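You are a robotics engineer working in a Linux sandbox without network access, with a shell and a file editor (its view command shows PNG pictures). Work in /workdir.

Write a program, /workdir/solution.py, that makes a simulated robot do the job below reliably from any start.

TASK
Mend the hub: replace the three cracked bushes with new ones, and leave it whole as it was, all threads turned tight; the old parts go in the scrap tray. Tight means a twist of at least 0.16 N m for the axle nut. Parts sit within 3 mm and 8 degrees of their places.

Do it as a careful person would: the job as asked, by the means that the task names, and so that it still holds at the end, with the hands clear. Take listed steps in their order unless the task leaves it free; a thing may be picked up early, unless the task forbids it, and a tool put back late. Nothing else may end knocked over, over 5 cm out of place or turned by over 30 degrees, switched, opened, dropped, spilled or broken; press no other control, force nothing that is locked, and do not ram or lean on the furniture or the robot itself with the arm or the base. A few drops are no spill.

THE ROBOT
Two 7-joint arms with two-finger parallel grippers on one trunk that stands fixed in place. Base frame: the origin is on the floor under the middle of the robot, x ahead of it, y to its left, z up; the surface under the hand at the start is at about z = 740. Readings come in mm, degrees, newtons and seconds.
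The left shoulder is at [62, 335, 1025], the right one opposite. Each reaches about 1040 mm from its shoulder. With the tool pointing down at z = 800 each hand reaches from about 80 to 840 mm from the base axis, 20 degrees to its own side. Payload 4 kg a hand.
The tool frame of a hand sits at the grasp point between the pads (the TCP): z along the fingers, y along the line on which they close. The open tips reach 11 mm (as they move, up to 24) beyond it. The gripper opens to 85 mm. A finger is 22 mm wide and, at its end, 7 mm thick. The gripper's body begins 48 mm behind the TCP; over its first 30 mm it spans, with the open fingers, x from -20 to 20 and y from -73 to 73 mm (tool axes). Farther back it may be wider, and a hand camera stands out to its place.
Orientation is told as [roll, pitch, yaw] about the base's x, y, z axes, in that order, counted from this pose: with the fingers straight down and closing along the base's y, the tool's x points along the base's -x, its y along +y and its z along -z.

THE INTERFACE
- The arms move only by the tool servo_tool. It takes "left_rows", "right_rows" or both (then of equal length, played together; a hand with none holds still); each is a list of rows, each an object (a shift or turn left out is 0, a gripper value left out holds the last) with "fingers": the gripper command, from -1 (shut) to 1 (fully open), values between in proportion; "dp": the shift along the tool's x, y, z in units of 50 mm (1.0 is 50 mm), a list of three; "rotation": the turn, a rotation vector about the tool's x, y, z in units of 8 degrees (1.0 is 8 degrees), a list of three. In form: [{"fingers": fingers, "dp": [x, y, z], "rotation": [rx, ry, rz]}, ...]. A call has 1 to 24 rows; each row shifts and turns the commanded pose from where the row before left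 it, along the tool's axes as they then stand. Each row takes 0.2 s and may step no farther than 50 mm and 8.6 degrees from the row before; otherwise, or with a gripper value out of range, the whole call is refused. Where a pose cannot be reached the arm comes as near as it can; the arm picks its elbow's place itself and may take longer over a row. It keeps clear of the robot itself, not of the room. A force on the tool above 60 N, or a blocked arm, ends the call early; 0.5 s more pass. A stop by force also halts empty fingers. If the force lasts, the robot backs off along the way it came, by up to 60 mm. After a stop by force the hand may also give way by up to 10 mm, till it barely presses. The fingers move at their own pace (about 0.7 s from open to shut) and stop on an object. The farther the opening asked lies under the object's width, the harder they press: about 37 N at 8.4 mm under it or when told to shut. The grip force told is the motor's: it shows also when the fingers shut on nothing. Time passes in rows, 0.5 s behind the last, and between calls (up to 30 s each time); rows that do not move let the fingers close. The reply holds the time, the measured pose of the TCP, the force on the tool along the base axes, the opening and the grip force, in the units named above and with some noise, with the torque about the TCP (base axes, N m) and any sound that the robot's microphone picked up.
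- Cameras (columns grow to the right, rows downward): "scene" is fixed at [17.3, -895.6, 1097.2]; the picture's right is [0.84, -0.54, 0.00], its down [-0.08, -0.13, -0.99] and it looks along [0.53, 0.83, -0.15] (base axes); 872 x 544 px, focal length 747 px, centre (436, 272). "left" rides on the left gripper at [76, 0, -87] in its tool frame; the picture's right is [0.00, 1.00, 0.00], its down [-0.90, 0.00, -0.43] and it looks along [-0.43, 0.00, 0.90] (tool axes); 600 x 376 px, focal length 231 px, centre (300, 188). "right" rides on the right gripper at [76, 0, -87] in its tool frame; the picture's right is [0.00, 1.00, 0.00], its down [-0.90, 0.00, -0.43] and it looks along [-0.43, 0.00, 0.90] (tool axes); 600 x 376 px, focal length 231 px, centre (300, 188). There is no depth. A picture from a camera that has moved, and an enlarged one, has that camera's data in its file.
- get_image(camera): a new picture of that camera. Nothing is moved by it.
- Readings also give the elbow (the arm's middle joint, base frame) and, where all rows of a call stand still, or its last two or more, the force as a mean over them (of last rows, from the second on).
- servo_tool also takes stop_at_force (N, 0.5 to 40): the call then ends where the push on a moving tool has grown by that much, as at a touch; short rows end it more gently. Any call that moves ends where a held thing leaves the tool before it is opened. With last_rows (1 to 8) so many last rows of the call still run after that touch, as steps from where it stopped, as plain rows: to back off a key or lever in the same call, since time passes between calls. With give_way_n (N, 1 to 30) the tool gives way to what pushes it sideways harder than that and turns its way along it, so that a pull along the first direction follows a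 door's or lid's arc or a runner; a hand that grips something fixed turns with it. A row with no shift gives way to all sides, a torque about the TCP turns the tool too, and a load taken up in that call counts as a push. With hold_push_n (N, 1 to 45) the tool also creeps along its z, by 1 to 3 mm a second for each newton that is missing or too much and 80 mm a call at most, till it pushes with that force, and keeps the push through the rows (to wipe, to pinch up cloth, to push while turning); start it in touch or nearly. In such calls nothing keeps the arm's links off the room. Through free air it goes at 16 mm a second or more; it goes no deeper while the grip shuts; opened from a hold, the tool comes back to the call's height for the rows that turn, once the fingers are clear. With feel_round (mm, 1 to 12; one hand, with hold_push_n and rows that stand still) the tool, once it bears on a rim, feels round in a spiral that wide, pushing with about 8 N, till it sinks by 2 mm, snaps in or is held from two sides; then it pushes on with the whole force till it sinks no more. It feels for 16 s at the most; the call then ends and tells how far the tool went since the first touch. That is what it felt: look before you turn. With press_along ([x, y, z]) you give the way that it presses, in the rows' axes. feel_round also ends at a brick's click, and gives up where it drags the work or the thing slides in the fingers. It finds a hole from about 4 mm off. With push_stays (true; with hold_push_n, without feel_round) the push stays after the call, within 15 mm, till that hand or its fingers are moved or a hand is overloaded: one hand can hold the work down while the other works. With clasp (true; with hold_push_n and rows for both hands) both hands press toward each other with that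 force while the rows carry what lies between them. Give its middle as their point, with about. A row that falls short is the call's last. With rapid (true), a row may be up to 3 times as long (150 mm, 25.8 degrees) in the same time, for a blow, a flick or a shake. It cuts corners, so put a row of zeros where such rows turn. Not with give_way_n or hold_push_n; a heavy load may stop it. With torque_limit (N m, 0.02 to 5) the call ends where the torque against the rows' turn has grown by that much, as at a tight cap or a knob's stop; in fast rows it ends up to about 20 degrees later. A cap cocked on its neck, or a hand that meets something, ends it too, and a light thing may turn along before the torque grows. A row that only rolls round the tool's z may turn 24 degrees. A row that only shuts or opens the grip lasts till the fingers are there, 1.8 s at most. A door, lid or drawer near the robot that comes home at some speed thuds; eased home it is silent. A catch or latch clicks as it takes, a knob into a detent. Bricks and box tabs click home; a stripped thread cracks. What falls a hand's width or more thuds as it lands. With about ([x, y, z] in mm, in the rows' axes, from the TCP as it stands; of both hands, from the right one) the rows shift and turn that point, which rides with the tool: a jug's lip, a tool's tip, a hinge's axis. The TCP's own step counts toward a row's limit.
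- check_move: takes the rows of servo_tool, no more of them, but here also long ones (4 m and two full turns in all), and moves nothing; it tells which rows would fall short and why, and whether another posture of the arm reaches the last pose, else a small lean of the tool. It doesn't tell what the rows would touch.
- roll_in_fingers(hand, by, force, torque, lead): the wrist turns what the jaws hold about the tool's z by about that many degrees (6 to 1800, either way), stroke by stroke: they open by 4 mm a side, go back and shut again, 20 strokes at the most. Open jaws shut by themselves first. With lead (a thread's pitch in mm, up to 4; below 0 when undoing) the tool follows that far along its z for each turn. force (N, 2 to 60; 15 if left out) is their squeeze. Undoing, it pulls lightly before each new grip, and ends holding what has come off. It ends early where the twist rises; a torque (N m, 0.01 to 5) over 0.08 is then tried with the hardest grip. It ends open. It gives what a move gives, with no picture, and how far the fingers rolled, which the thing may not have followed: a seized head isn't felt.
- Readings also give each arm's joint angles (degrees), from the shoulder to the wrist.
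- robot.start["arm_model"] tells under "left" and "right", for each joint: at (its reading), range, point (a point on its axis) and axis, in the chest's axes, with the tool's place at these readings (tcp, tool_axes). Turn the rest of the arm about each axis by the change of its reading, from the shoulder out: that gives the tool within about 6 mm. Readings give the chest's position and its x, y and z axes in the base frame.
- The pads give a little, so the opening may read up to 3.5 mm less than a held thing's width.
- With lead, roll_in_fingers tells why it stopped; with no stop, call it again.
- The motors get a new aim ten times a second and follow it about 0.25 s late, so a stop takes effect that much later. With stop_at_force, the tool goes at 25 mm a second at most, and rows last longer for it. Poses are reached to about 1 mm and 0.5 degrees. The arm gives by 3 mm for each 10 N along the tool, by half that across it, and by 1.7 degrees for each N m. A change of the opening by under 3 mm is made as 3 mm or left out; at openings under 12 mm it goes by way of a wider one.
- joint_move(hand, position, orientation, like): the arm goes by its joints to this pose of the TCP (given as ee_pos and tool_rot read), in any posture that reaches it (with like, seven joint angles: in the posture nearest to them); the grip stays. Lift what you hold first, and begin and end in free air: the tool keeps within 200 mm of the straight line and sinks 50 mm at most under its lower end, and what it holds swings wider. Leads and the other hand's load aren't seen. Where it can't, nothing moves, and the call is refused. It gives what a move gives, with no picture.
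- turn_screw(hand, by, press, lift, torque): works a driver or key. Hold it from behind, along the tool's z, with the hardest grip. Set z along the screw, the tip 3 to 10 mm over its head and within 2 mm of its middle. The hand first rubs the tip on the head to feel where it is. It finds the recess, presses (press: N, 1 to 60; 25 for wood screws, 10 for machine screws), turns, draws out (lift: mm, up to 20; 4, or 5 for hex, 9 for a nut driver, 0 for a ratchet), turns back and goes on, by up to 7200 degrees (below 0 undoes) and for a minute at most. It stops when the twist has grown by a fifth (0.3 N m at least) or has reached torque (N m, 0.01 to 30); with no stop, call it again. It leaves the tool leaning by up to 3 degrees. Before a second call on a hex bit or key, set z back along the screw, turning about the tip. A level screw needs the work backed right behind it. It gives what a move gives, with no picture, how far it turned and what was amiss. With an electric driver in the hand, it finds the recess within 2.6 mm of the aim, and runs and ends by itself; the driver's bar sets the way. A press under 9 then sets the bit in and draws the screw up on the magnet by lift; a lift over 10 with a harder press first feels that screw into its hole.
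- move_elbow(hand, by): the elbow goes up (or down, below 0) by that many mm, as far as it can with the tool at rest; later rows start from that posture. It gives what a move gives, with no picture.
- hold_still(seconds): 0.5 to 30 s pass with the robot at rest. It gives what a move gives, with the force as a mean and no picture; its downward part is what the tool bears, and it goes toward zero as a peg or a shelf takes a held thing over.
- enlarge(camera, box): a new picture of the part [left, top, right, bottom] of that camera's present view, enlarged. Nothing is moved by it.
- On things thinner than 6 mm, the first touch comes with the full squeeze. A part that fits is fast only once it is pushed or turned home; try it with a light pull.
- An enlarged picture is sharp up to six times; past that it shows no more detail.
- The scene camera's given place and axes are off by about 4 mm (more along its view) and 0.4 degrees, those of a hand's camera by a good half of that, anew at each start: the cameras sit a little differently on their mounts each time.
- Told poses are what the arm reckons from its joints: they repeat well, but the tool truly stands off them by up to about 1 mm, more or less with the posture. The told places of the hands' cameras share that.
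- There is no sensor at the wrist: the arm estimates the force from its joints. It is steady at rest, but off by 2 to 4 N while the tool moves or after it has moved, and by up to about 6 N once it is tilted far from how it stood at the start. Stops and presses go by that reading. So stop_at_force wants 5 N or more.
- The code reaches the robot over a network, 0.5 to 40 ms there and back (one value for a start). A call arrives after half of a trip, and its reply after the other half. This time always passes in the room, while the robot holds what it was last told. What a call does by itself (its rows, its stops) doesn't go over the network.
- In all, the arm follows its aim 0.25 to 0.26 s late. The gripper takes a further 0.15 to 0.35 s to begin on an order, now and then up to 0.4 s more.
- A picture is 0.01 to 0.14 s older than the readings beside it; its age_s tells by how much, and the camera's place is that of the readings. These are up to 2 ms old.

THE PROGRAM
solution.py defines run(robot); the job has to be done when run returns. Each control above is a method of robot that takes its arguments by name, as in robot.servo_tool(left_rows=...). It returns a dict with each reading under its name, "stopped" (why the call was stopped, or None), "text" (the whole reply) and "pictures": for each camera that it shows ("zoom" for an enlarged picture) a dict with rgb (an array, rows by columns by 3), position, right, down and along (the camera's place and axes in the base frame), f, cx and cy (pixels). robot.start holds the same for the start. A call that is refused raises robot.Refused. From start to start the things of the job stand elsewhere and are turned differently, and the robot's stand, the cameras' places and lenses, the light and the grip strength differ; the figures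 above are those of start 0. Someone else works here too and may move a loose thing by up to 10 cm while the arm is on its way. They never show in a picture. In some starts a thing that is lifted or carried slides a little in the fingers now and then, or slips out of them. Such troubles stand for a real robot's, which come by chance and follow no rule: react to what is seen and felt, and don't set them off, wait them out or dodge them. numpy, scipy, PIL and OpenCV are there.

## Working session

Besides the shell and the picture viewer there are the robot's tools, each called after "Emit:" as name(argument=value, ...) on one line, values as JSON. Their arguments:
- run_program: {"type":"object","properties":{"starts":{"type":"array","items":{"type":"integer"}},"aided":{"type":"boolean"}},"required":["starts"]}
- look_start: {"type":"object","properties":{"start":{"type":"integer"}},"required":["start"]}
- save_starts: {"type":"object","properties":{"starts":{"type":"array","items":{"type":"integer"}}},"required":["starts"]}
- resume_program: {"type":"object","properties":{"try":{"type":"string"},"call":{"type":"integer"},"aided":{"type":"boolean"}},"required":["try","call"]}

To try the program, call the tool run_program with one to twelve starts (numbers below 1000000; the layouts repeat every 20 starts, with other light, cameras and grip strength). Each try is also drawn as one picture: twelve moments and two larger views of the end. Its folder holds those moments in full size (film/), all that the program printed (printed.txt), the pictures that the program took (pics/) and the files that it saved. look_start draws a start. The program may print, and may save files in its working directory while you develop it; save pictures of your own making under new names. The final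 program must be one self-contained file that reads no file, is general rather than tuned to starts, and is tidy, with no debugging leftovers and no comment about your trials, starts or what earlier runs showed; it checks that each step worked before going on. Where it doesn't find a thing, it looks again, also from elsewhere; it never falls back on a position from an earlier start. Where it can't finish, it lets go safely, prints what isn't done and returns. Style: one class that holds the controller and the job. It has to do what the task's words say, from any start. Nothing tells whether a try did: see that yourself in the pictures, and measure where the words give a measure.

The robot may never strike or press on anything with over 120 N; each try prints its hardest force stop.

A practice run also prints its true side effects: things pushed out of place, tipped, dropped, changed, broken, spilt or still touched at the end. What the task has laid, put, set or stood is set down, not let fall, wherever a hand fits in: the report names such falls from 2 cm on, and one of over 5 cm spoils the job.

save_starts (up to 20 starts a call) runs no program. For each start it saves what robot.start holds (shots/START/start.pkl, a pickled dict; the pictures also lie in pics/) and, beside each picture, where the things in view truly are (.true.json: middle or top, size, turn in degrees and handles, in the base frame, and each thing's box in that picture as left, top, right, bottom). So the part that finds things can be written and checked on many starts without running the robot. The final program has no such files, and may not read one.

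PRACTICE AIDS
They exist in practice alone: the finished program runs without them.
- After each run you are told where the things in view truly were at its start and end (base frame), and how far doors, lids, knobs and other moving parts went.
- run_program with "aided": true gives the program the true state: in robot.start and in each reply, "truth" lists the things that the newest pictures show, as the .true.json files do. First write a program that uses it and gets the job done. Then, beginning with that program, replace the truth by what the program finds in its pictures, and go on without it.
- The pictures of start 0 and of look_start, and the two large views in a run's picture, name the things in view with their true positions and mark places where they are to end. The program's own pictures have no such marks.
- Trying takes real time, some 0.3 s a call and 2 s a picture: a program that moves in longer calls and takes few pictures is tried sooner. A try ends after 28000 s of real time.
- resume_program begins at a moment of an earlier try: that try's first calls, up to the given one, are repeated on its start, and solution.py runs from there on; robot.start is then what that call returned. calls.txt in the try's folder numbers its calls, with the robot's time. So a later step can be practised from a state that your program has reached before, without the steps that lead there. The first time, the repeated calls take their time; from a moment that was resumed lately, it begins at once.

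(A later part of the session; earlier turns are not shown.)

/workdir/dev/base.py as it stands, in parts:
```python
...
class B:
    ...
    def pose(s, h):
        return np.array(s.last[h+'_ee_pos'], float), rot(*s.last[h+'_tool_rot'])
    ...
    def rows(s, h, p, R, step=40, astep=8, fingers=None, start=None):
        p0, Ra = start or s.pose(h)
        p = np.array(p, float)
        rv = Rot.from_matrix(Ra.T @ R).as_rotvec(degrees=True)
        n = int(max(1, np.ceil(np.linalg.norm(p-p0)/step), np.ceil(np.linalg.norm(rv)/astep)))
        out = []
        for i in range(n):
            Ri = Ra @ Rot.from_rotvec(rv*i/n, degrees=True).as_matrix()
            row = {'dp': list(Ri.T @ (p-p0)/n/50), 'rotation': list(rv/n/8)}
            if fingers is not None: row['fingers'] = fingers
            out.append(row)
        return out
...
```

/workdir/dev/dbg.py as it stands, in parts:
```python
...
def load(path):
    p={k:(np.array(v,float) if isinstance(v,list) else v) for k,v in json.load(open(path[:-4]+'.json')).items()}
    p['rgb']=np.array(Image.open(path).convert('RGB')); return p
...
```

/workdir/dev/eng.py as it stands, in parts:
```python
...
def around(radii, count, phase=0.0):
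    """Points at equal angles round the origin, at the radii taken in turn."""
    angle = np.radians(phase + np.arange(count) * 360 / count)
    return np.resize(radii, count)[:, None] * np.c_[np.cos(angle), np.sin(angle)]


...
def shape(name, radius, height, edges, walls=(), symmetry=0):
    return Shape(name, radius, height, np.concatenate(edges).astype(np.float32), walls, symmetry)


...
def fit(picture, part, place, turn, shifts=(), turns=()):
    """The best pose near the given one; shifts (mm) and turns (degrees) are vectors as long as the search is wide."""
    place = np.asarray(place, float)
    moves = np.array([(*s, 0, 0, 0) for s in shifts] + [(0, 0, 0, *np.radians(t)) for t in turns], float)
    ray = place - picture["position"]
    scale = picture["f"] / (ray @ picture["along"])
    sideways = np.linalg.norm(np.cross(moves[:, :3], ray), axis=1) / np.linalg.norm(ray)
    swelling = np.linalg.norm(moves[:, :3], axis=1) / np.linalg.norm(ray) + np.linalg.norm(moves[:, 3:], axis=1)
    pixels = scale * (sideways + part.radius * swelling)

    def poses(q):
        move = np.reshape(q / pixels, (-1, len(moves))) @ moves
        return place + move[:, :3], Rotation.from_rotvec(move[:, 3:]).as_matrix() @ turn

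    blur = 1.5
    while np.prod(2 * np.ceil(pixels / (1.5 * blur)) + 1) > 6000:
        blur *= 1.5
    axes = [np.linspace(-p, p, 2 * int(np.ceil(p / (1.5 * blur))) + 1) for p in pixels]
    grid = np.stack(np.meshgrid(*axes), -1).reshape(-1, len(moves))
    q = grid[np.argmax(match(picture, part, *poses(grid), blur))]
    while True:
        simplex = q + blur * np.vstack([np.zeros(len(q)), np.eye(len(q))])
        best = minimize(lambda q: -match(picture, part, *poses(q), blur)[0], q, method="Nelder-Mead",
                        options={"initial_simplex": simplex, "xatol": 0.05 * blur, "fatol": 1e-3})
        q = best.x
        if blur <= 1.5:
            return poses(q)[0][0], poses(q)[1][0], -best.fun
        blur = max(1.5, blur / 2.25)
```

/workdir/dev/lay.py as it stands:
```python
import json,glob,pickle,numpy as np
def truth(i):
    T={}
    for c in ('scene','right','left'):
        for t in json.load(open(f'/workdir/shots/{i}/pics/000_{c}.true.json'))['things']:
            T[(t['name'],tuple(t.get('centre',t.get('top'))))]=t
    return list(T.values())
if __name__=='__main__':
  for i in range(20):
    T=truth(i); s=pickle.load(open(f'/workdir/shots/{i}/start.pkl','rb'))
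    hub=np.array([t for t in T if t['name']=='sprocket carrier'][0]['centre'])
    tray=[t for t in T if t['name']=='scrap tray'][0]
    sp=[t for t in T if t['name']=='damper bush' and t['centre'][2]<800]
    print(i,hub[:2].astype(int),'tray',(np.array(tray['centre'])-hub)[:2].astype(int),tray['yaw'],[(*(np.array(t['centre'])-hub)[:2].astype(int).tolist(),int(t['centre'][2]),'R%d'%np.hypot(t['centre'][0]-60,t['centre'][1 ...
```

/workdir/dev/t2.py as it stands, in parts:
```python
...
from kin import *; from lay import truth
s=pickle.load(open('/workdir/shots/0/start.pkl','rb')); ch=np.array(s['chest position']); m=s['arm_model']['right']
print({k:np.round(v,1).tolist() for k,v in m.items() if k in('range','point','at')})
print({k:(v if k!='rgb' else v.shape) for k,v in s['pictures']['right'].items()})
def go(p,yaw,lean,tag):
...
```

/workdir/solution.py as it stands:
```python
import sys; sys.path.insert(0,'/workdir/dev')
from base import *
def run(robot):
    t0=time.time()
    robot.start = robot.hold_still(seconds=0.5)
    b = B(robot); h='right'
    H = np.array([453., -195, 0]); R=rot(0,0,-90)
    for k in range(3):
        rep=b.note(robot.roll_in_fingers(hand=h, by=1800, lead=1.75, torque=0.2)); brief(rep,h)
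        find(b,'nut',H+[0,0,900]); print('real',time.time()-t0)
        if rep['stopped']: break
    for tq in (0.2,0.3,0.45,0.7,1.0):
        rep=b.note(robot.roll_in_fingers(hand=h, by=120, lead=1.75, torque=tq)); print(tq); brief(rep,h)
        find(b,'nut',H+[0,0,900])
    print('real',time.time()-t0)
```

```bash
cd /workdir/dev
cat > job.py <<'E'
"""Mends the rear hub: takes it apart, changes its three cracked bushes and builds it up again.

The right hand does the work. Its camera finds the parts by fitting edge models to enlarged pictures.
Lengths are in mm and angles in degrees. A pose of the hand is [x, y, z, yaw, lean]; a lean above 0
raises the hand's camera. A thing has a place (its middle) and a turn (its axes as columns).
"""
from collections import namedtuple
from types import SimpleNamespace

import cv2
import numpy as np
from scipy.optimize import minimize
from scipy.spatial.transform import Rotation

X, Y, Z = LEVEL = np.eye(3)
UP = np.array([0, 0, 1.0, 0, 0])

TABLE_TOP, BOARD_TOP, TRAY_FLOOR, PLATE_TOP, HUB_TOP, AXLE_TOP = 740, 752, 756, 764, 826, 904
SEAT_HEIGHT = {"bush": 825, "carrier": 844, "collar": 876, "washer": 886, "nut": 893.75}
POCKET_CIRCLE = 41
THREAD_PITCH, THREAD_START = 1.75, 904
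NUT_TORQUE = 0.4

WRIST_LENGTH, WRIST_RANGE = 309, (340, 722)
HOVER = 35

Shape = namedtuple("Shape", "name radius height edges walls symmetry width depth", defaults=((), 0, 0, 0))


# Geometry

def turned(axis, degrees):
    return Rotation.from_rotvec(np.multiply(axis, degrees), degrees=True).as_matrix()


def rotation_vector(turn):
    return Rotation.from_matrix(turn).as_rotvec(degrees=True)


def heading(vector):
    return np.degrees(np.arctan2(vector[1], vector[0]))


def wrapped(angle, period=360):
    return (angle + period / 2) % period - period / 2


def tilt(turn):
    return np.degrees(np.arccos(np.clip(turn[2, 2], -1, 1)))


def apart(a, b):
    """The distance of places as seen from above."""
    return np.linalg.norm(np.asarray(a)[..., :2] - np.asarray(b)[..., :2], axis=-1)


def grid(*axes):
    return np.stack(np.meshgrid(*axes), -1).reshape(-1, len(axes)).astype(float)


def around(radii, count, phase=0.0):
    """Points at equal angles round the origin, at the radii taken in turn."""
    angle = np.radians(phase + np.arange(count) * 360 / count)
    return np.resize(radii, count)[:, None] * np.c_[np.cos(angle), np.sin(angle)]


def tool_turn(pose):
    return turned(Z, pose[3]) @ turned(Y, pose[4]) @ np.diag([-1, 1, -1])


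def prism(thing, top, at=(0, 0), half=(0, 0), radius=0):
    """An upright obstacle whose outline is a rounded rectangle in the thing's axes."""
    return [*(thing.place + thing.turn @ (*at, 0))[:2], np.radians(heading(thing.turn[:, 0])), *half, radius, top]


def gaps(points, prisms):
    """The sideways distance of each point from each prism, below 0 inside it."""
    x, y, angle, half_x, half_y, radius, _ = prisms.T
    dx, dy = points[:, :1] - x, points[:, 1:2] - y
    u = np.abs(dx * np.cos(angle) + dy * np.sin(angle)) - half_x
    v = np.abs(dy * np.cos(angle) - dx * np.sin(angle)) - half_y
    return np.hypot(np.maximum(u, 0), np.maximum(v, 0)) + np.minimum(np.maximum(u, v), 0) - radius


def tip_reach(opening):
    """How far the fingertips stand beyond the TCP."""
    return np.interp(opening, (17, 28, 44, 60, 85), (24.2, 23.6, 22, 19, 11))


def hand_points(opening):
    """Points on the edges and lower faces of the boxes that enclose the hand, in tool axes."""
    y = opening / 2
    boxes = [(-20, 20, -min(y + 42, 73), min(y + 42, 73), -78, -44), (-42, 42, -42, 42, -200, -74),
             (40, 100, -23, 23, -180, -67), (-60, -37, -19, 19, -112, -67)]
    for side in (1, -1):
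        boxes += [(-11, 11, side * y, side * (y + 13), -12, tip_reach(opening)),
                  (-19, 19, side * y, side * (y + 26), -48, -10)]
    points = []
    for box in np.reshape(boxes, (-1, 3, 2)):
        block = grid(*(np.linspace(a, b, int(abs(b - a) / 8) + 2) for a, b in box))
        faces = (block[:, :, None] == box).any(2)
        points.append(block[(faces.sum(1) > 1) | (block[:, 2] == box[2, 1])])
    return np.concatenate(points)


# Edge models of the parts

def edge_rows(points, tangents, top, side):
    """Edge samples: the point, its tangent and the normals of the faces from which it can be seen."""
    outward = np.cross(tangents, Z)
    flat = np.broadcast_to(Z * top, points.shape)
    return np.stack([points, tangents, flat if top else outward, outward if side else flat], 1)


def ring(radius, z, top=1, side=False, at=(0, 0)):
    outward = np.pad(around(1, int(np.clip(3 * radius, 16, 64)), 3), ((0, 0), (0, 1)))
    return edge_rows(radius * outward + (*at, z), np.cross(Z, outward), top, side)


def polygon(corners, z, count, side=False):
    starts = np.array([(*corner, z) for corner in corners], float)
    sides = np.roll(starts, -1, 0) - starts
    shares = np.arange(1, count + 1) / (count + 1)
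    points = (starts[:, None] + shares[:, None] * sides[:, None]).reshape(-1, 3)
    return edge_rows(points, np.repeat(sides / np.linalg.norm(sides, axis=1)[:, None], count, 0), 1, side)


def rectangle(x, y, z, count):
    return polygon([(x, y), (-x, y), (-x, -y), (x, -y)], z, count)


def both_ends(*rings):
    return [ring(radius, end * z, end, side) for radius, z, side in rings for end in (1, -1)]


def model(name, radius, height, edges, **more):
    return Shape(name, radius, height, np.concatenate(edges).astype(np.float32), **more)


BUSH = model("bush", 14, 26, both_ends((14, 11.6, True), (12.6, 13, False), (7.5, 13, False), (5.4, 12, False)),
             walls=[(14, -11, 11)], width=28, depth=10.5)
COLLAR = model("collar", 11, 16, both_ends((11, 7.8, True), (7.4, 8, False), (6.4, 7, False)),
               walls=[(11, -7, 7)], width=22, depth=12)
WASHER = model("washer", 15, 4, both_ends((15, 1.8, True), (7.2, 2, False)), width=30, depth=6)
NUT = model("nut", 12, 11.5, [polygon(around(10.97, 6), 5.75, 5, True), ring(6.3, 5.75), ring(6.3, -5.75, -1),
                              ring(12, -5.5, -1, True)], symmetry=60, width=19, depth=8)
CARRIER = model("carrier", 74, 48, [ring(21, 24), ring(22, 23, side=True), ring(29.5, 3), ring(22, 4.5, 0, True),
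                                    *[ring(7.5, 2.5, at=at) for at in around(55, 4)],
                                    *[ring(6.9, 8, at=at) for at in around(POCKET_CIRCLE, 4, 45)],
                                    polygon(around((75, 67), 72), 2.5, 1)], symmetry=90, width=44, depth=15)
TRAY = model("tray", 82, 30, [rectangle(65, 50, 15, 12), rectangle(62, 47, 15, 12)], symmetry=180)
BOARD = model("board", 322, 12, [rectangle(160, 280, 6, 30)], symmetry=180)


def extent(shape, turn, sign):
    """How far a turned part reaches above (1) or below (-1) its middle."""
    upright = abs(turn[2, 2])
    return sign * (shape.height / 2 * upright + shape.radius * np.sqrt(max(1 - upright ** 2, 0)))


def rests(shape):
    """The turns in which a part can come to rest."""
    standing = [turned(Z, yaw) for yaw in range(0, shape.symmetry or 1, 15)]
    if shape is NUT:
        return standing + [turn @ turned(X, 180) for turn in standing] + [turned(Z, yaw) @ turned(Y, 83) for yaw in range(0, 360, 20)]
    return standing + [turned(Z, yaw) @ turned(Y, 90) for yaw in range(0, 180, 15) if shape.walls]


# Vision

def project(picture, points):
    rays = np.asarray(points, float) - picture["position"]
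    scale = picture["f"] / np.maximum(rays @ picture["along"], 1.0)
    return np.stack([picture["cx"] + scale * (rays @ picture["right"]), picture["cy"] + scale * (rays @ picture["down"])], -1)


def sample(picture, image, points):
    """The image's values at the places where the picture shows these points."""
    pixels = (project(picture, points) - 0.5).astype(np.float32)
    return np.concatenate([cv2.remap(image, part[None], None, cv2.INTER_LINEAR)[0]
                           for part in np.array_split(pixels, len(pixels) // 30000 + 1)])


def edge_field(picture, blur):
    """The picture's thin edges with their doubled direction, spread over so many pixels."""
    fields = picture.setdefault("fields", {})
    if not fields:
        light = cv2.GaussianBlur(np.log(picture["rgb"].astype(np.float32) + 25), (0, 0), 0.9)
        dx, dy = (cv2.Sobel(light, -1, *order) / 8 for order in ((1, 0), (0, 1)))
        thin = cv2.Canny(*((d * 1e4).astype(np.int16) for d in (dx, dy)), 60, 100, L2gradient=True) > 0
        doubled = ((dx + 1j * dy) ** 2).mean(2)
        doubled *= thin / (np.abs(doubled) + 0.012 ** 2)
        fields[0] = np.dstack([doubled.real, doubled.imag]).astype(np.float32)
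    if blur not in fields:
        fields[blur] = cv2.GaussianBlur(fields[0], (0, 0), blur) * (2.5 * blur)
    return fields[blur]


def match(picture, shape, places, turns, blur):
    """How well the shape's visible edges lie on the picture's edges, up to about 1, for each of many poses."""
    camera = np.array([picture[k] for k in ("right", "down", "along")], np.float32)
    turns = (camera @ np.reshape(turns, (-1, 3, 3))).astype(np.float32)
    places = ((np.reshape(places, (-1, 3)) - picture["position"]) @ camera.T).astype(np.float32)[:, None]
    points, tangents, *normals = (shape.edges[:, k] @ turns.transpose(0, 2, 1) for k in range(4))
    points = points + places
    tangents = np.broadcast_to(tangents, points.shape)
    seen = np.minimum(*((normal * points).sum(2) for normal in normals)) < -0.1 * points[..., 2]
    axis = turns[:, None, :, 2]
    for radius, low, high in shape.walls:
        across = np.cross(axis, places)
        across *= radius / (np.linalg.norm(across, axis=2, keepdims=True) + 1e-6)
        line = places + axis * np.linspace(low, high, len(shape.edges) // 30, dtype=np.float32)[:, None]
        outline = np.concatenate([line + across, line - across], 1)
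        points = np.concatenate([points, outline], 1)
        tangents = np.concatenate([tangents, np.broadcast_to(axis, outline.shape)], 1)
        seen = np.concatenate([seen, np.ones(outline.shape[:2], bool)], 1)
    u, v = (points[..., k] / np.maximum(points[..., 2], 1) for k in (0, 1))
    du, dv = tangents[..., 0] - u * tangents[..., 2], tangents[..., 1] - v * tangents[..., 2]
    field = cv2.remap(edge_field(picture, blur), u * float(picture["f"]) + float(picture["cx"] - 0.5),
                      v * float(picture["f"]) + float(picture["cy"] - 0.5), cv2.INTER_LINEAR)
    agreement = (field[..., 0] * (dv * dv - du * du) - field[..., 1] * 2 * du * dv) / (du * du + dv * dv + 1e-6)
    return (np.tanh(agreement) * seen).sum(1) / np.maximum(seen.sum(1), 1) / np.tanh(1)


def fit(picture, shape, place, turn, shifts=(), turns=()):
    """The best place and turn near the given ones, and its score. Shifts and turns are vectors as long as the search is wide."""
    moves = np.array([(*s, 0, 0, 0) for s in shifts] + [(0, 0, 0, *np.radians(t)) for t in turns], float)
    ray = place - picture["position"]
    sideways = np.linalg.norm(np.cross(moves[:, :3], ray), axis=1) / np.linalg.norm(ray)
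    swelling = np.linalg.norm(moves[:, :3], axis=1) / np.linalg.norm(ray) + np.linalg.norm(moves[:, 3:], axis=1)
    pixels = (sideways + shape.radius * swelling) * picture["f"] / max(ray @ picture["along"], 50)

    def poses(steps):
        move = np.reshape(steps / pixels, (-1, len(moves))) @ moves
        return place + move[:, :3], Rotation.from_rotvec(move[:, 3:]).as_matrix() @ turn

    blur = 1.5
    while np.prod(2 * np.ceil(pixels / (1.5 * blur)) + 1) > 6000:
        blur *= 1.25
    trials = grid(*(np.linspace(-p, p, 2 * int(np.ceil(p / (1.5 * blur))) + 1) for p in pixels))
    steps = trials[np.argmax(match(picture, shape, *poses(trials), blur))]
    while True:
        simplex = steps + blur * np.vstack([np.zeros(len(steps)), np.eye(len(steps))])
        best = minimize(lambda s: -match(picture, shape, *poses(s), blur)[0], steps, method="Nelder-Mead",
                        options={"initial_simplex": simplex, "xatol": 0.05 * blur, "fatol": 1e-3})
        steps = best.x
        if blur <= 1.5:
            return poses(steps)[0][0], poses(steps)[1][0], -best.fun
        blur = max(1.5, blur / 2.25)


def spot(picture, shape, supports, count):
    """The best few fits of a part that rests on any of these points, as (place, turn, score)."""
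    size = int(2 * shape.radius * picture["f"] / np.linalg.norm(supports.mean(0) - picture["position"]))
    edginess = cv2.blur(np.linalg.norm(edge_field(picture, 0), axis=2), (size, size)) * size
    supports = supports[sample(picture, edginess, supports + Z * shape.height / 2) > 1.2]
    if not len(supports):
        return []
    sparse, turns = shape._replace(edges=shape.edges[::3]), rests(shape)
    scores = np.array([match(picture, sparse, supports - Z * extent(shape, turn, -1), turn, 2.2) for turn in turns])
    found = []
    for _ in range(count):
        best = supports[scores.max(0).argmax()]
        near = apart(supports, best) < 0.8 * shape.radius
        fits = []
        for k in np.argsort(-(scores * near).max(1))[:3]:
            place = supports[(scores[k] * near).argmax()] - Z * extent(shape, turns[k], -1)
            fits.append(fit(picture, shape, place, turns[k], [2 * X, 2 * Y], [8 * Z] if shape.symmetry or k else []))
        found.append(max(fits, key=lambda f: f[2]))
        scores[:, near] = 0
    return found


def rustiness(picture, place, turn):
    """How much redder than blue the rubber at the near end of a bush looks."""
    end = 12 * np.sign((picture["position"] - place) @ turn[:, 2])
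    red, _, blue = np.median(sample(picture, picture["rgb"], place + ring(10.3, end)[:, 0] @ turn.T), 0)
    return (red - blue) / (red + blue + 40)


class HubRepair:
    def __init__(self, robot):
        self.robot = robot
        self.reading = robot.start
        self.shoulders = {hand: np.add(robot.start["chest position"], robot.start["arm_model"][hand]["point"][0] * (X + Y))
                          for hand in ("left", "right")}
        tcp, turn = self.tool()
        camera = robot.start["pictures"]["right"]
        self.lens = {k: camera[k] for k in ("f", "cx", "cy")}
        self.mount = {k: turn.T @ (camera[k] - tcp * (k == "position")) for k in ("position", "right", "down", "along")}
        self.mount_error = np.zeros(3)
        self.aim = self.commanded = None
        self.opening = self.reading["right_width"]
        self.board = self.hub = self.tray = self.held = None
        self.parts = []

    # The arm

    def tool(self):
        """The measured place and turn of the TCP."""
        turn = Rotation.from_euler("xyz", self.reading["right_tool_rot"], degrees=True).as_matrix()
        return np.array(self.reading["right_ee_pos"], float), turn @ np.diag([-1, 1, -1])

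    def bearing(self, place):
        return heading(place[:2] - self.shoulders["right"][:2])

    def take_stock(self):
        """Go on from the pose at which the hand really stands."""
        tcp, turn = self.commanded = self.tool()
        middle = self.bearing(tcp) - 180
        yaw = middle + wrapped(heading(turn[:, 1]) - 90 - middle)
        self.aim = np.array([*tcp, yaw, np.degrees(np.arctan2(turn[2, 0], -turn[2, 2]))])

    def unfold(self, hand, place, yaw):
        """Bring an arm to a pose by its joints, with the elbow up and in line with the hand."""
        side = 1 if hand == "right" else -1
        bearing = heading(np.subtract(place, self.shoulders[hand]))
        posture = [side * bearing, 25, 0, 90, 0, 65, wrapped(180 + side * (yaw - bearing))]
        self.reading = self.robot.joint_move(hand=hand, position=np.array(place, float).tolist(),
                                             orientation=[0, 0, wrapped(float(yaw))], like=np.array(posture).tolist())
        self.take_stock()

    def play(self, rows, **limits):
        """Play rows; True if one of the limits ended them. Any other stop, or a lost part, is an error."""
        self.reading = self.robot.servo_tool(right_rows=rows, **limits)
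        stopped = self.reading["stopped"] or ""
        if self.held and ("left the tool" in stopped or self.reading["right_width"] < self.held.shape.width - 4):
            lost, self.held = self.held, None
            self.take_stock()
            raise RuntimeError(f"the {lost.name} left the fingers")
        if any("out of reach" in key for key in self.reading) or stopped and "asked" not in stopped:
            self.take_stock()
            raise RuntimeError(stopped or "the arm fell short")
        return bool(stopped)

    def move(self, *poses, step=35, opening=None, **limits):
        """Go through the poses in straight lines; True if a touch ended the move."""
        askew = np.linalg.norm(rotation_vector(self.commanded[1].T @ tool_turn(self.aim)))
        way = [self.aim] if askew > 1.4 else []
        for start, end in zip((self.aim, *poses), poses):
            count = max(np.linalg.norm((end - start)[:3]) / step, np.abs(end - start)[3:].sum() / 7, 1)
            way += list(np.linspace(start, end, int(np.ceil(count - 1e-6)) + 1)[1:])
        fingers = {} if opening is None or opening == self.opening else {"fingers": float(opening / 42.5 - 1)}
        self.opening = opening or self.opening
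        for stretch in np.array_split(way, (len(way) + 23) // 24):
            rows = []
            for self.aim in stretch:
                tcp, turn = self.commanded
                self.commanded = self.aim[:3], tool_turn(self.aim)
                rows.append({"dp": (turn.T @ (self.aim[:3] - tcp) / 50).tolist(),
                             "rotation": (rotation_vector(turn.T @ self.commanded[1]) / 8).tolist(), **fingers})
            if self.play(rows, **limits):
                self.aim[2] = self.commanded[0][2] = self.tool()[0][2]
                return True
        return False

    def settle(self, *poses, **more):
        """A move in free air, after which the measured pose corrects the reckoning of the commanded one."""
        self.move(*poses, **more)
        (tcp, turn), (told_tcp, told_turn) = self.commanded, self.tool()
        self.commanded = (tcp + told_tcp) / 2, turn @ turned(rotation_vector(turn.T @ told_turn), 0.5)

    def grip(self, opening):
        self.opening = opening
        self.play([{"fingers": float(opening / 42.5 - 1)}])

    def roll(self, by, **limits):
        """Turn the upright hand about its axis; True if the twist ended the turn."""
        count = int(np.ceil(abs(by) / 23.5))
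        if count and self.play([{"rotation": [0, 0, float(-by / count / 8)]}] * count, **limits):
            self.take_stock()
            return True
        self.aim = self.aim + (0, 0, 0, by, 0)
        self.commanded = self.commanded[0], self.commanded[1] @ turned(Z, -by)
        return False

    def picture(self, place=None, reach=None):
        """A picture of the hand's camera: whole, or enlarged to show what is within reach of a place."""
        tcp, turn = self.tool()
        if place is None:
            picture = self.robot.get_image(camera="right")["pictures"]["right"]
        else:
            camera = {**self.lens, **{k: turn @ v + tcp * (k == "position") for k, v in self.mount.items()}}
            size = 2 * np.array([camera["cx"], camera["cy"]])
            depth = max((place - camera["position"]) @ camera["along"], 50)
            part = size * np.clip(reach * camera["f"] / depth / camera["cy"], 1 / 6, 1)
            corner = np.clip(project(camera, place) - part / 2, 0, size - part)
            box = np.round([*corner, *(corner + part)]).astype(int).tolist()
            picture = self.robot.enlarge(camera="right", box=box)["pictures"]["zoom"]
        return {**picture, "position": picture["position"] + turn @ self.mount_error}
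E
cat > mk.sh <<'E'
#!/bin/bash
cd /workdir; cat dev/job.py dev/$1 > solution.py; python3 -m py_compile solution.py && wc -l solution.py
E
chmod +x mk.sh
cat > t3.py <<'E'
from job import *; import dbg,pickle,time,sys
from lay import truth
ims=[]
for i in range(40):
    s=pickle.load(open(f'/workdir/shots/{i}/start.pkl','rb')); p=dict(s['pictures']['right']); T=truth(i)
    hub=np.array([t for t in T if t['name']=='sprocket carrier'][0]['centre']); tray=[t for t in T if t['name']=='scrap tray'][0]
    t=time.time()
    b,B,sb=fit(p,BOARD,np.array([500,-100,746.]),LEVEL,[150*X,200*Y],[12*Z])
    sup=b+grid(np.arange(-100,101,3),np.arange(-200,201,3),[820-746])@B.T
    (c,C,sc),(c2,_,sc2)=spot(p,CARRIER,sup,2)
    pts=b+grid(np.arange(-260,261,4),np.arange(-380,381,4),[24])@B.T
    r,g,bl=sample(p,p['rgb'],pts).T.astype(float)
    red=pts[(r>2.2*g)&(r>2*bl)&(np.abs((pts-c)[:,:2]).max(1)>100)&(np.abs((pts-b)[:,1])<320)]
    a,A,sa=fit(p,TRAY,np.array([*np.median(red,0)[:2],767]),LEVEL,[25*X,25*Y],[90*Z])
    print(i,'board',np.round(b-hub+[25,0,0],1)[:2],round(dbg.yaw(B),1),round(sb,2),'hub',np.round(c-hub,1)[:2],round(dbg.yaw(C),1),round(sc,2),round(sc2,2),'tray',len(red),np.round(a-tray['centre'],1)[:2],round(wrapped(dbg.yaw(A)-tray['yaw'],180),1),round(sa,2),round(time.time()-t,1))
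E
python3 t3.py
```

```text
0 board [-0.2  0.8] 0.2 0.88 hub [0.1 1.8] 0.2 0.57 0.19 tray 933 [-2.4  2.4] -0.2 1.04 0.7
1 board [ 2.4 -2.3] -0.1 0.91 hub [ 1.5 -2.4] -0.0 0.66 0.26 tray 894 [ 1.7 -3.9] 0.1 0.98 0.7
2 board [-0.6 -1.4] 0.0 0.88 hub [-0.4 -1. ] -0.2 0.6 0.26 tray 888 [-1.  -1.3] 0.2 0.97 0.7
3 board [-0.7  2.8] 0.2 0.9 hub [-1.6  1.7] 0.0 0.58 0.24 tray 898 [-2.1  0.2] 0.2 0.99 0.7
4 board [0.1 4.3] -0.1 0.87 hub [-0.2  2.9] -0.1 0.57 0.22 tray 951 [0.  3.3] -0.1 0.97 0.6
5 board [ 2.  -1.3] -0.1 0.91 hub [ 0.7 -1.8] -0.2 0.45 0.25 tray 891 [-0.7 -1.9] -0.3 0.91 0.7
6 board [0.5 2.2] -0.3 0.91 hub [0.1 0.4] -0.2 0.5 0.25 tray 923 [-1.3  1.5] -0.9 0.98 0.7
7 board [-1.  -1.3] 0.1 0.87 hub [-1.2 -1.8] 0.2 0.69 0.26 tray 941 [-0.8 -3.3] 0.6 0.99 0.7
8 board [ 0.9 -1.8] -0.1 0.84 hub [ 2.1 -2. ] -0.1 0.54 0.28 tray 940 [ 0.6 -2.5] -1.4 0.96 0.7
9 board [-3.6  4.4] 0.4 0.89 hub [-2.8  4.7] -0.0 0.62 0.32 tray 975 [-5.9  5. ] 0.2 0.99 0.7
10 board [-1.3  1.7] 0.0 0.88 hub [-1.   1.8] 0.0 0.56 0.21 tray 898 [-0.8  1.7] -0.4 1.0 0.7
11 board [-0.4  3.3] 0.0 0.84 hub [-0.5  2.8] -0.1 0.6 0.24 tray 957 [-1.4  2.8] -0.1 1.0 0.7
12 board [2.2 0.4] -0.2 0.91 hub [2.8 0. ] -0.4 0.66 0.26 tray 974 [2.2 1.3] -0.1 1.02 0.7
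13 board [-0.4  0.5] 0.2 0.94 hub [-0.3  0.3] 0.0 0.72 0.27 tray 909 [-1.8 -0.1] 0.5 1.04 0.7
14 board [ 1.6 -0.7] -0.1 0.9 hub [ 1.2 -0.4] -0.4 0.61 0.25 tray 903 [ 1.2 -1.3] 0.1 0.95 0.7
15 board [-2.6  0.5] 0.1 0.67 hub [-2.1  0.6] 0.6 0.44 0.26 tray 903 [-2.  -0.9] -0.2 1.05 0.7
16 board [-1.9  1. ] -0.0 0.8 hub [-0.8  1.6] -0.0 0.56 0.24 tray 922 [-1.3  2.4] 0.0 1.0 0.8
17 board [-1.9 -2.7] 0.1 0.86 hub [-2.5 -3.1] -0.1 0.61 0.22 tray 974 [-3.1 -2.6] -0.1 0.99 0.7
18 board [-0.7 -2.8] -0.0 0.91 hub [-0.  -2.9] -0.3 0.54 0.24 tray 911 [ 0.5 -1.9] -0.5 0.98 0.7
19 board [-0.7 -0.5] 0.0 0.93 hub [-0.3 -0.2] 0.0 0.57 0.24 tray 907 [-1.5 -0.2] -0.6 1.03 0.7
20 board [ 0.3 -3.9] 0.1 0.84 hub [ 0.9 -2.5] -0.0 0.63 0.21 tray 950 [ 0.2 -1.8] -0.4 1.0 0.7
21 board [-1.5  0.3] 0.3 0.85 hub [-0.8  1.7] 0.3 0.59 0.21 tray 975 [-2.3  2. ] 0.3 1.01 0.7
22 board [-1.8 -0.8] -0.2 0.78 hub [ 0.  -1.9] -0.5 0.53 0.22 tray 942 [-0.8  0.6] -0.1 0.99 0.7
23 board [-1.5  1.3] 0.4 0.82 hub [-2.5  0.8] 0.2 0.67 0.23 tray 769 [ -2.8 -23.5] 0.3 0.61 0.7
24 board [1.8 1.2] 0.1 0.81 hub [1.6 0.7] 0.2 0.58 0.21 tray 990 [1.8 1.2] 0.7 0.99 0.8
25 board [ 0.2 -4.3] -0.1 0.89 hub [ 0.7 -4.1] -0.3 0.55 0.28 tray 901 [ 1.2 -4.1] -0.4 1.07 0.7
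26 board [-0.5  1.1] 0.3 0.93 hub [-0.6  0.1] 0.2 0.63 0.23 tray 893 [-0.5 -0.3] -0.3 0.98 0.7
27 board [-1.2  3.9] 0.1 0.9 hub [-1.5  2.3] 0.2 0.63 0.24 tray 918 [-0.9  1.2] 0.1 1.0 0.7
28 board [1.3 2.6] -0.1 0.89 hub [2.3 1.7] -0.2 0.52 0.23 tray 887 [0.2 0.5] -2.1 0.94 0.7
29 board [-2.3  2.5] -0.1 0.89 hub [-0.6  2.1] -0.1 0.54 0.3 tray 949 [-1.4  2.1] -0.9 1.0 0.7
30 board [-1.   0.5] -0.1 0.87 hub [-1. -0.] -0.1 0.62 0.23 tray 899 [-1.5 -0.3] 0.2 0.99 0.7
31 board [4.3 0.5] -0.1 0.75 hub [ 2.6 -3.6] -0.1 0.69 0.24 tray 882 [ 5.2 -6.6] 0.3 0.93 0.7
32 board [-4.  -3.5] 0.1 0.78 hub [-3.2 -2.1] -0.1 0.59 0.23 tray 1011 [-4.1 -0.5] -0.0 1.03 0.7
33 board [ 0.3 -2.8] 0.0 0.91 hub [ 0.4 -2.4] 0.0 0.59 0.24 tray 926 [-0.2 -2.9] 0.0 0.99 0.7
34 board [ 0.5 -1.2] -0.2 0.91 hub [ 0.7 -1.6] -0.4 0.64 0.28 tray 934 [ 0.6 -2. ] 0.1 0.92 0.7
35 board [0.9 4.8] 0.5 0.68 hub [1.6 3.2] 0.4 0.36 0.19 tray 926 [-1.8  1.7] -0.5 1.05 0.7
36 board [-0.8  1.1] 0.1 0.89 hub [-1.1  0.5] 0.2 0.57 0.26 tray 932 [-0.9  0.1] 0.1 1.0 0.7
37 board [1.1 0.7] -0.4 0.82 hub [0.6 0. ] -0.2 0.57 0.23 tray 919 [0.8 0.1] -0.3 0.95 0.7
38 board [4.2 5.2] -0.2 0.88 hub [4.1 3.6] -0.4 0.52 0.22 tray 942 [3.7 4.8] -0.3 1.0 0.7
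39 board [0.8 3.4] 0.3 0.93 hub [1.2 3.8] 0.1 0.67 0.23 tray 887 [0.1 4.1] 0.0 1.02 0.7
```

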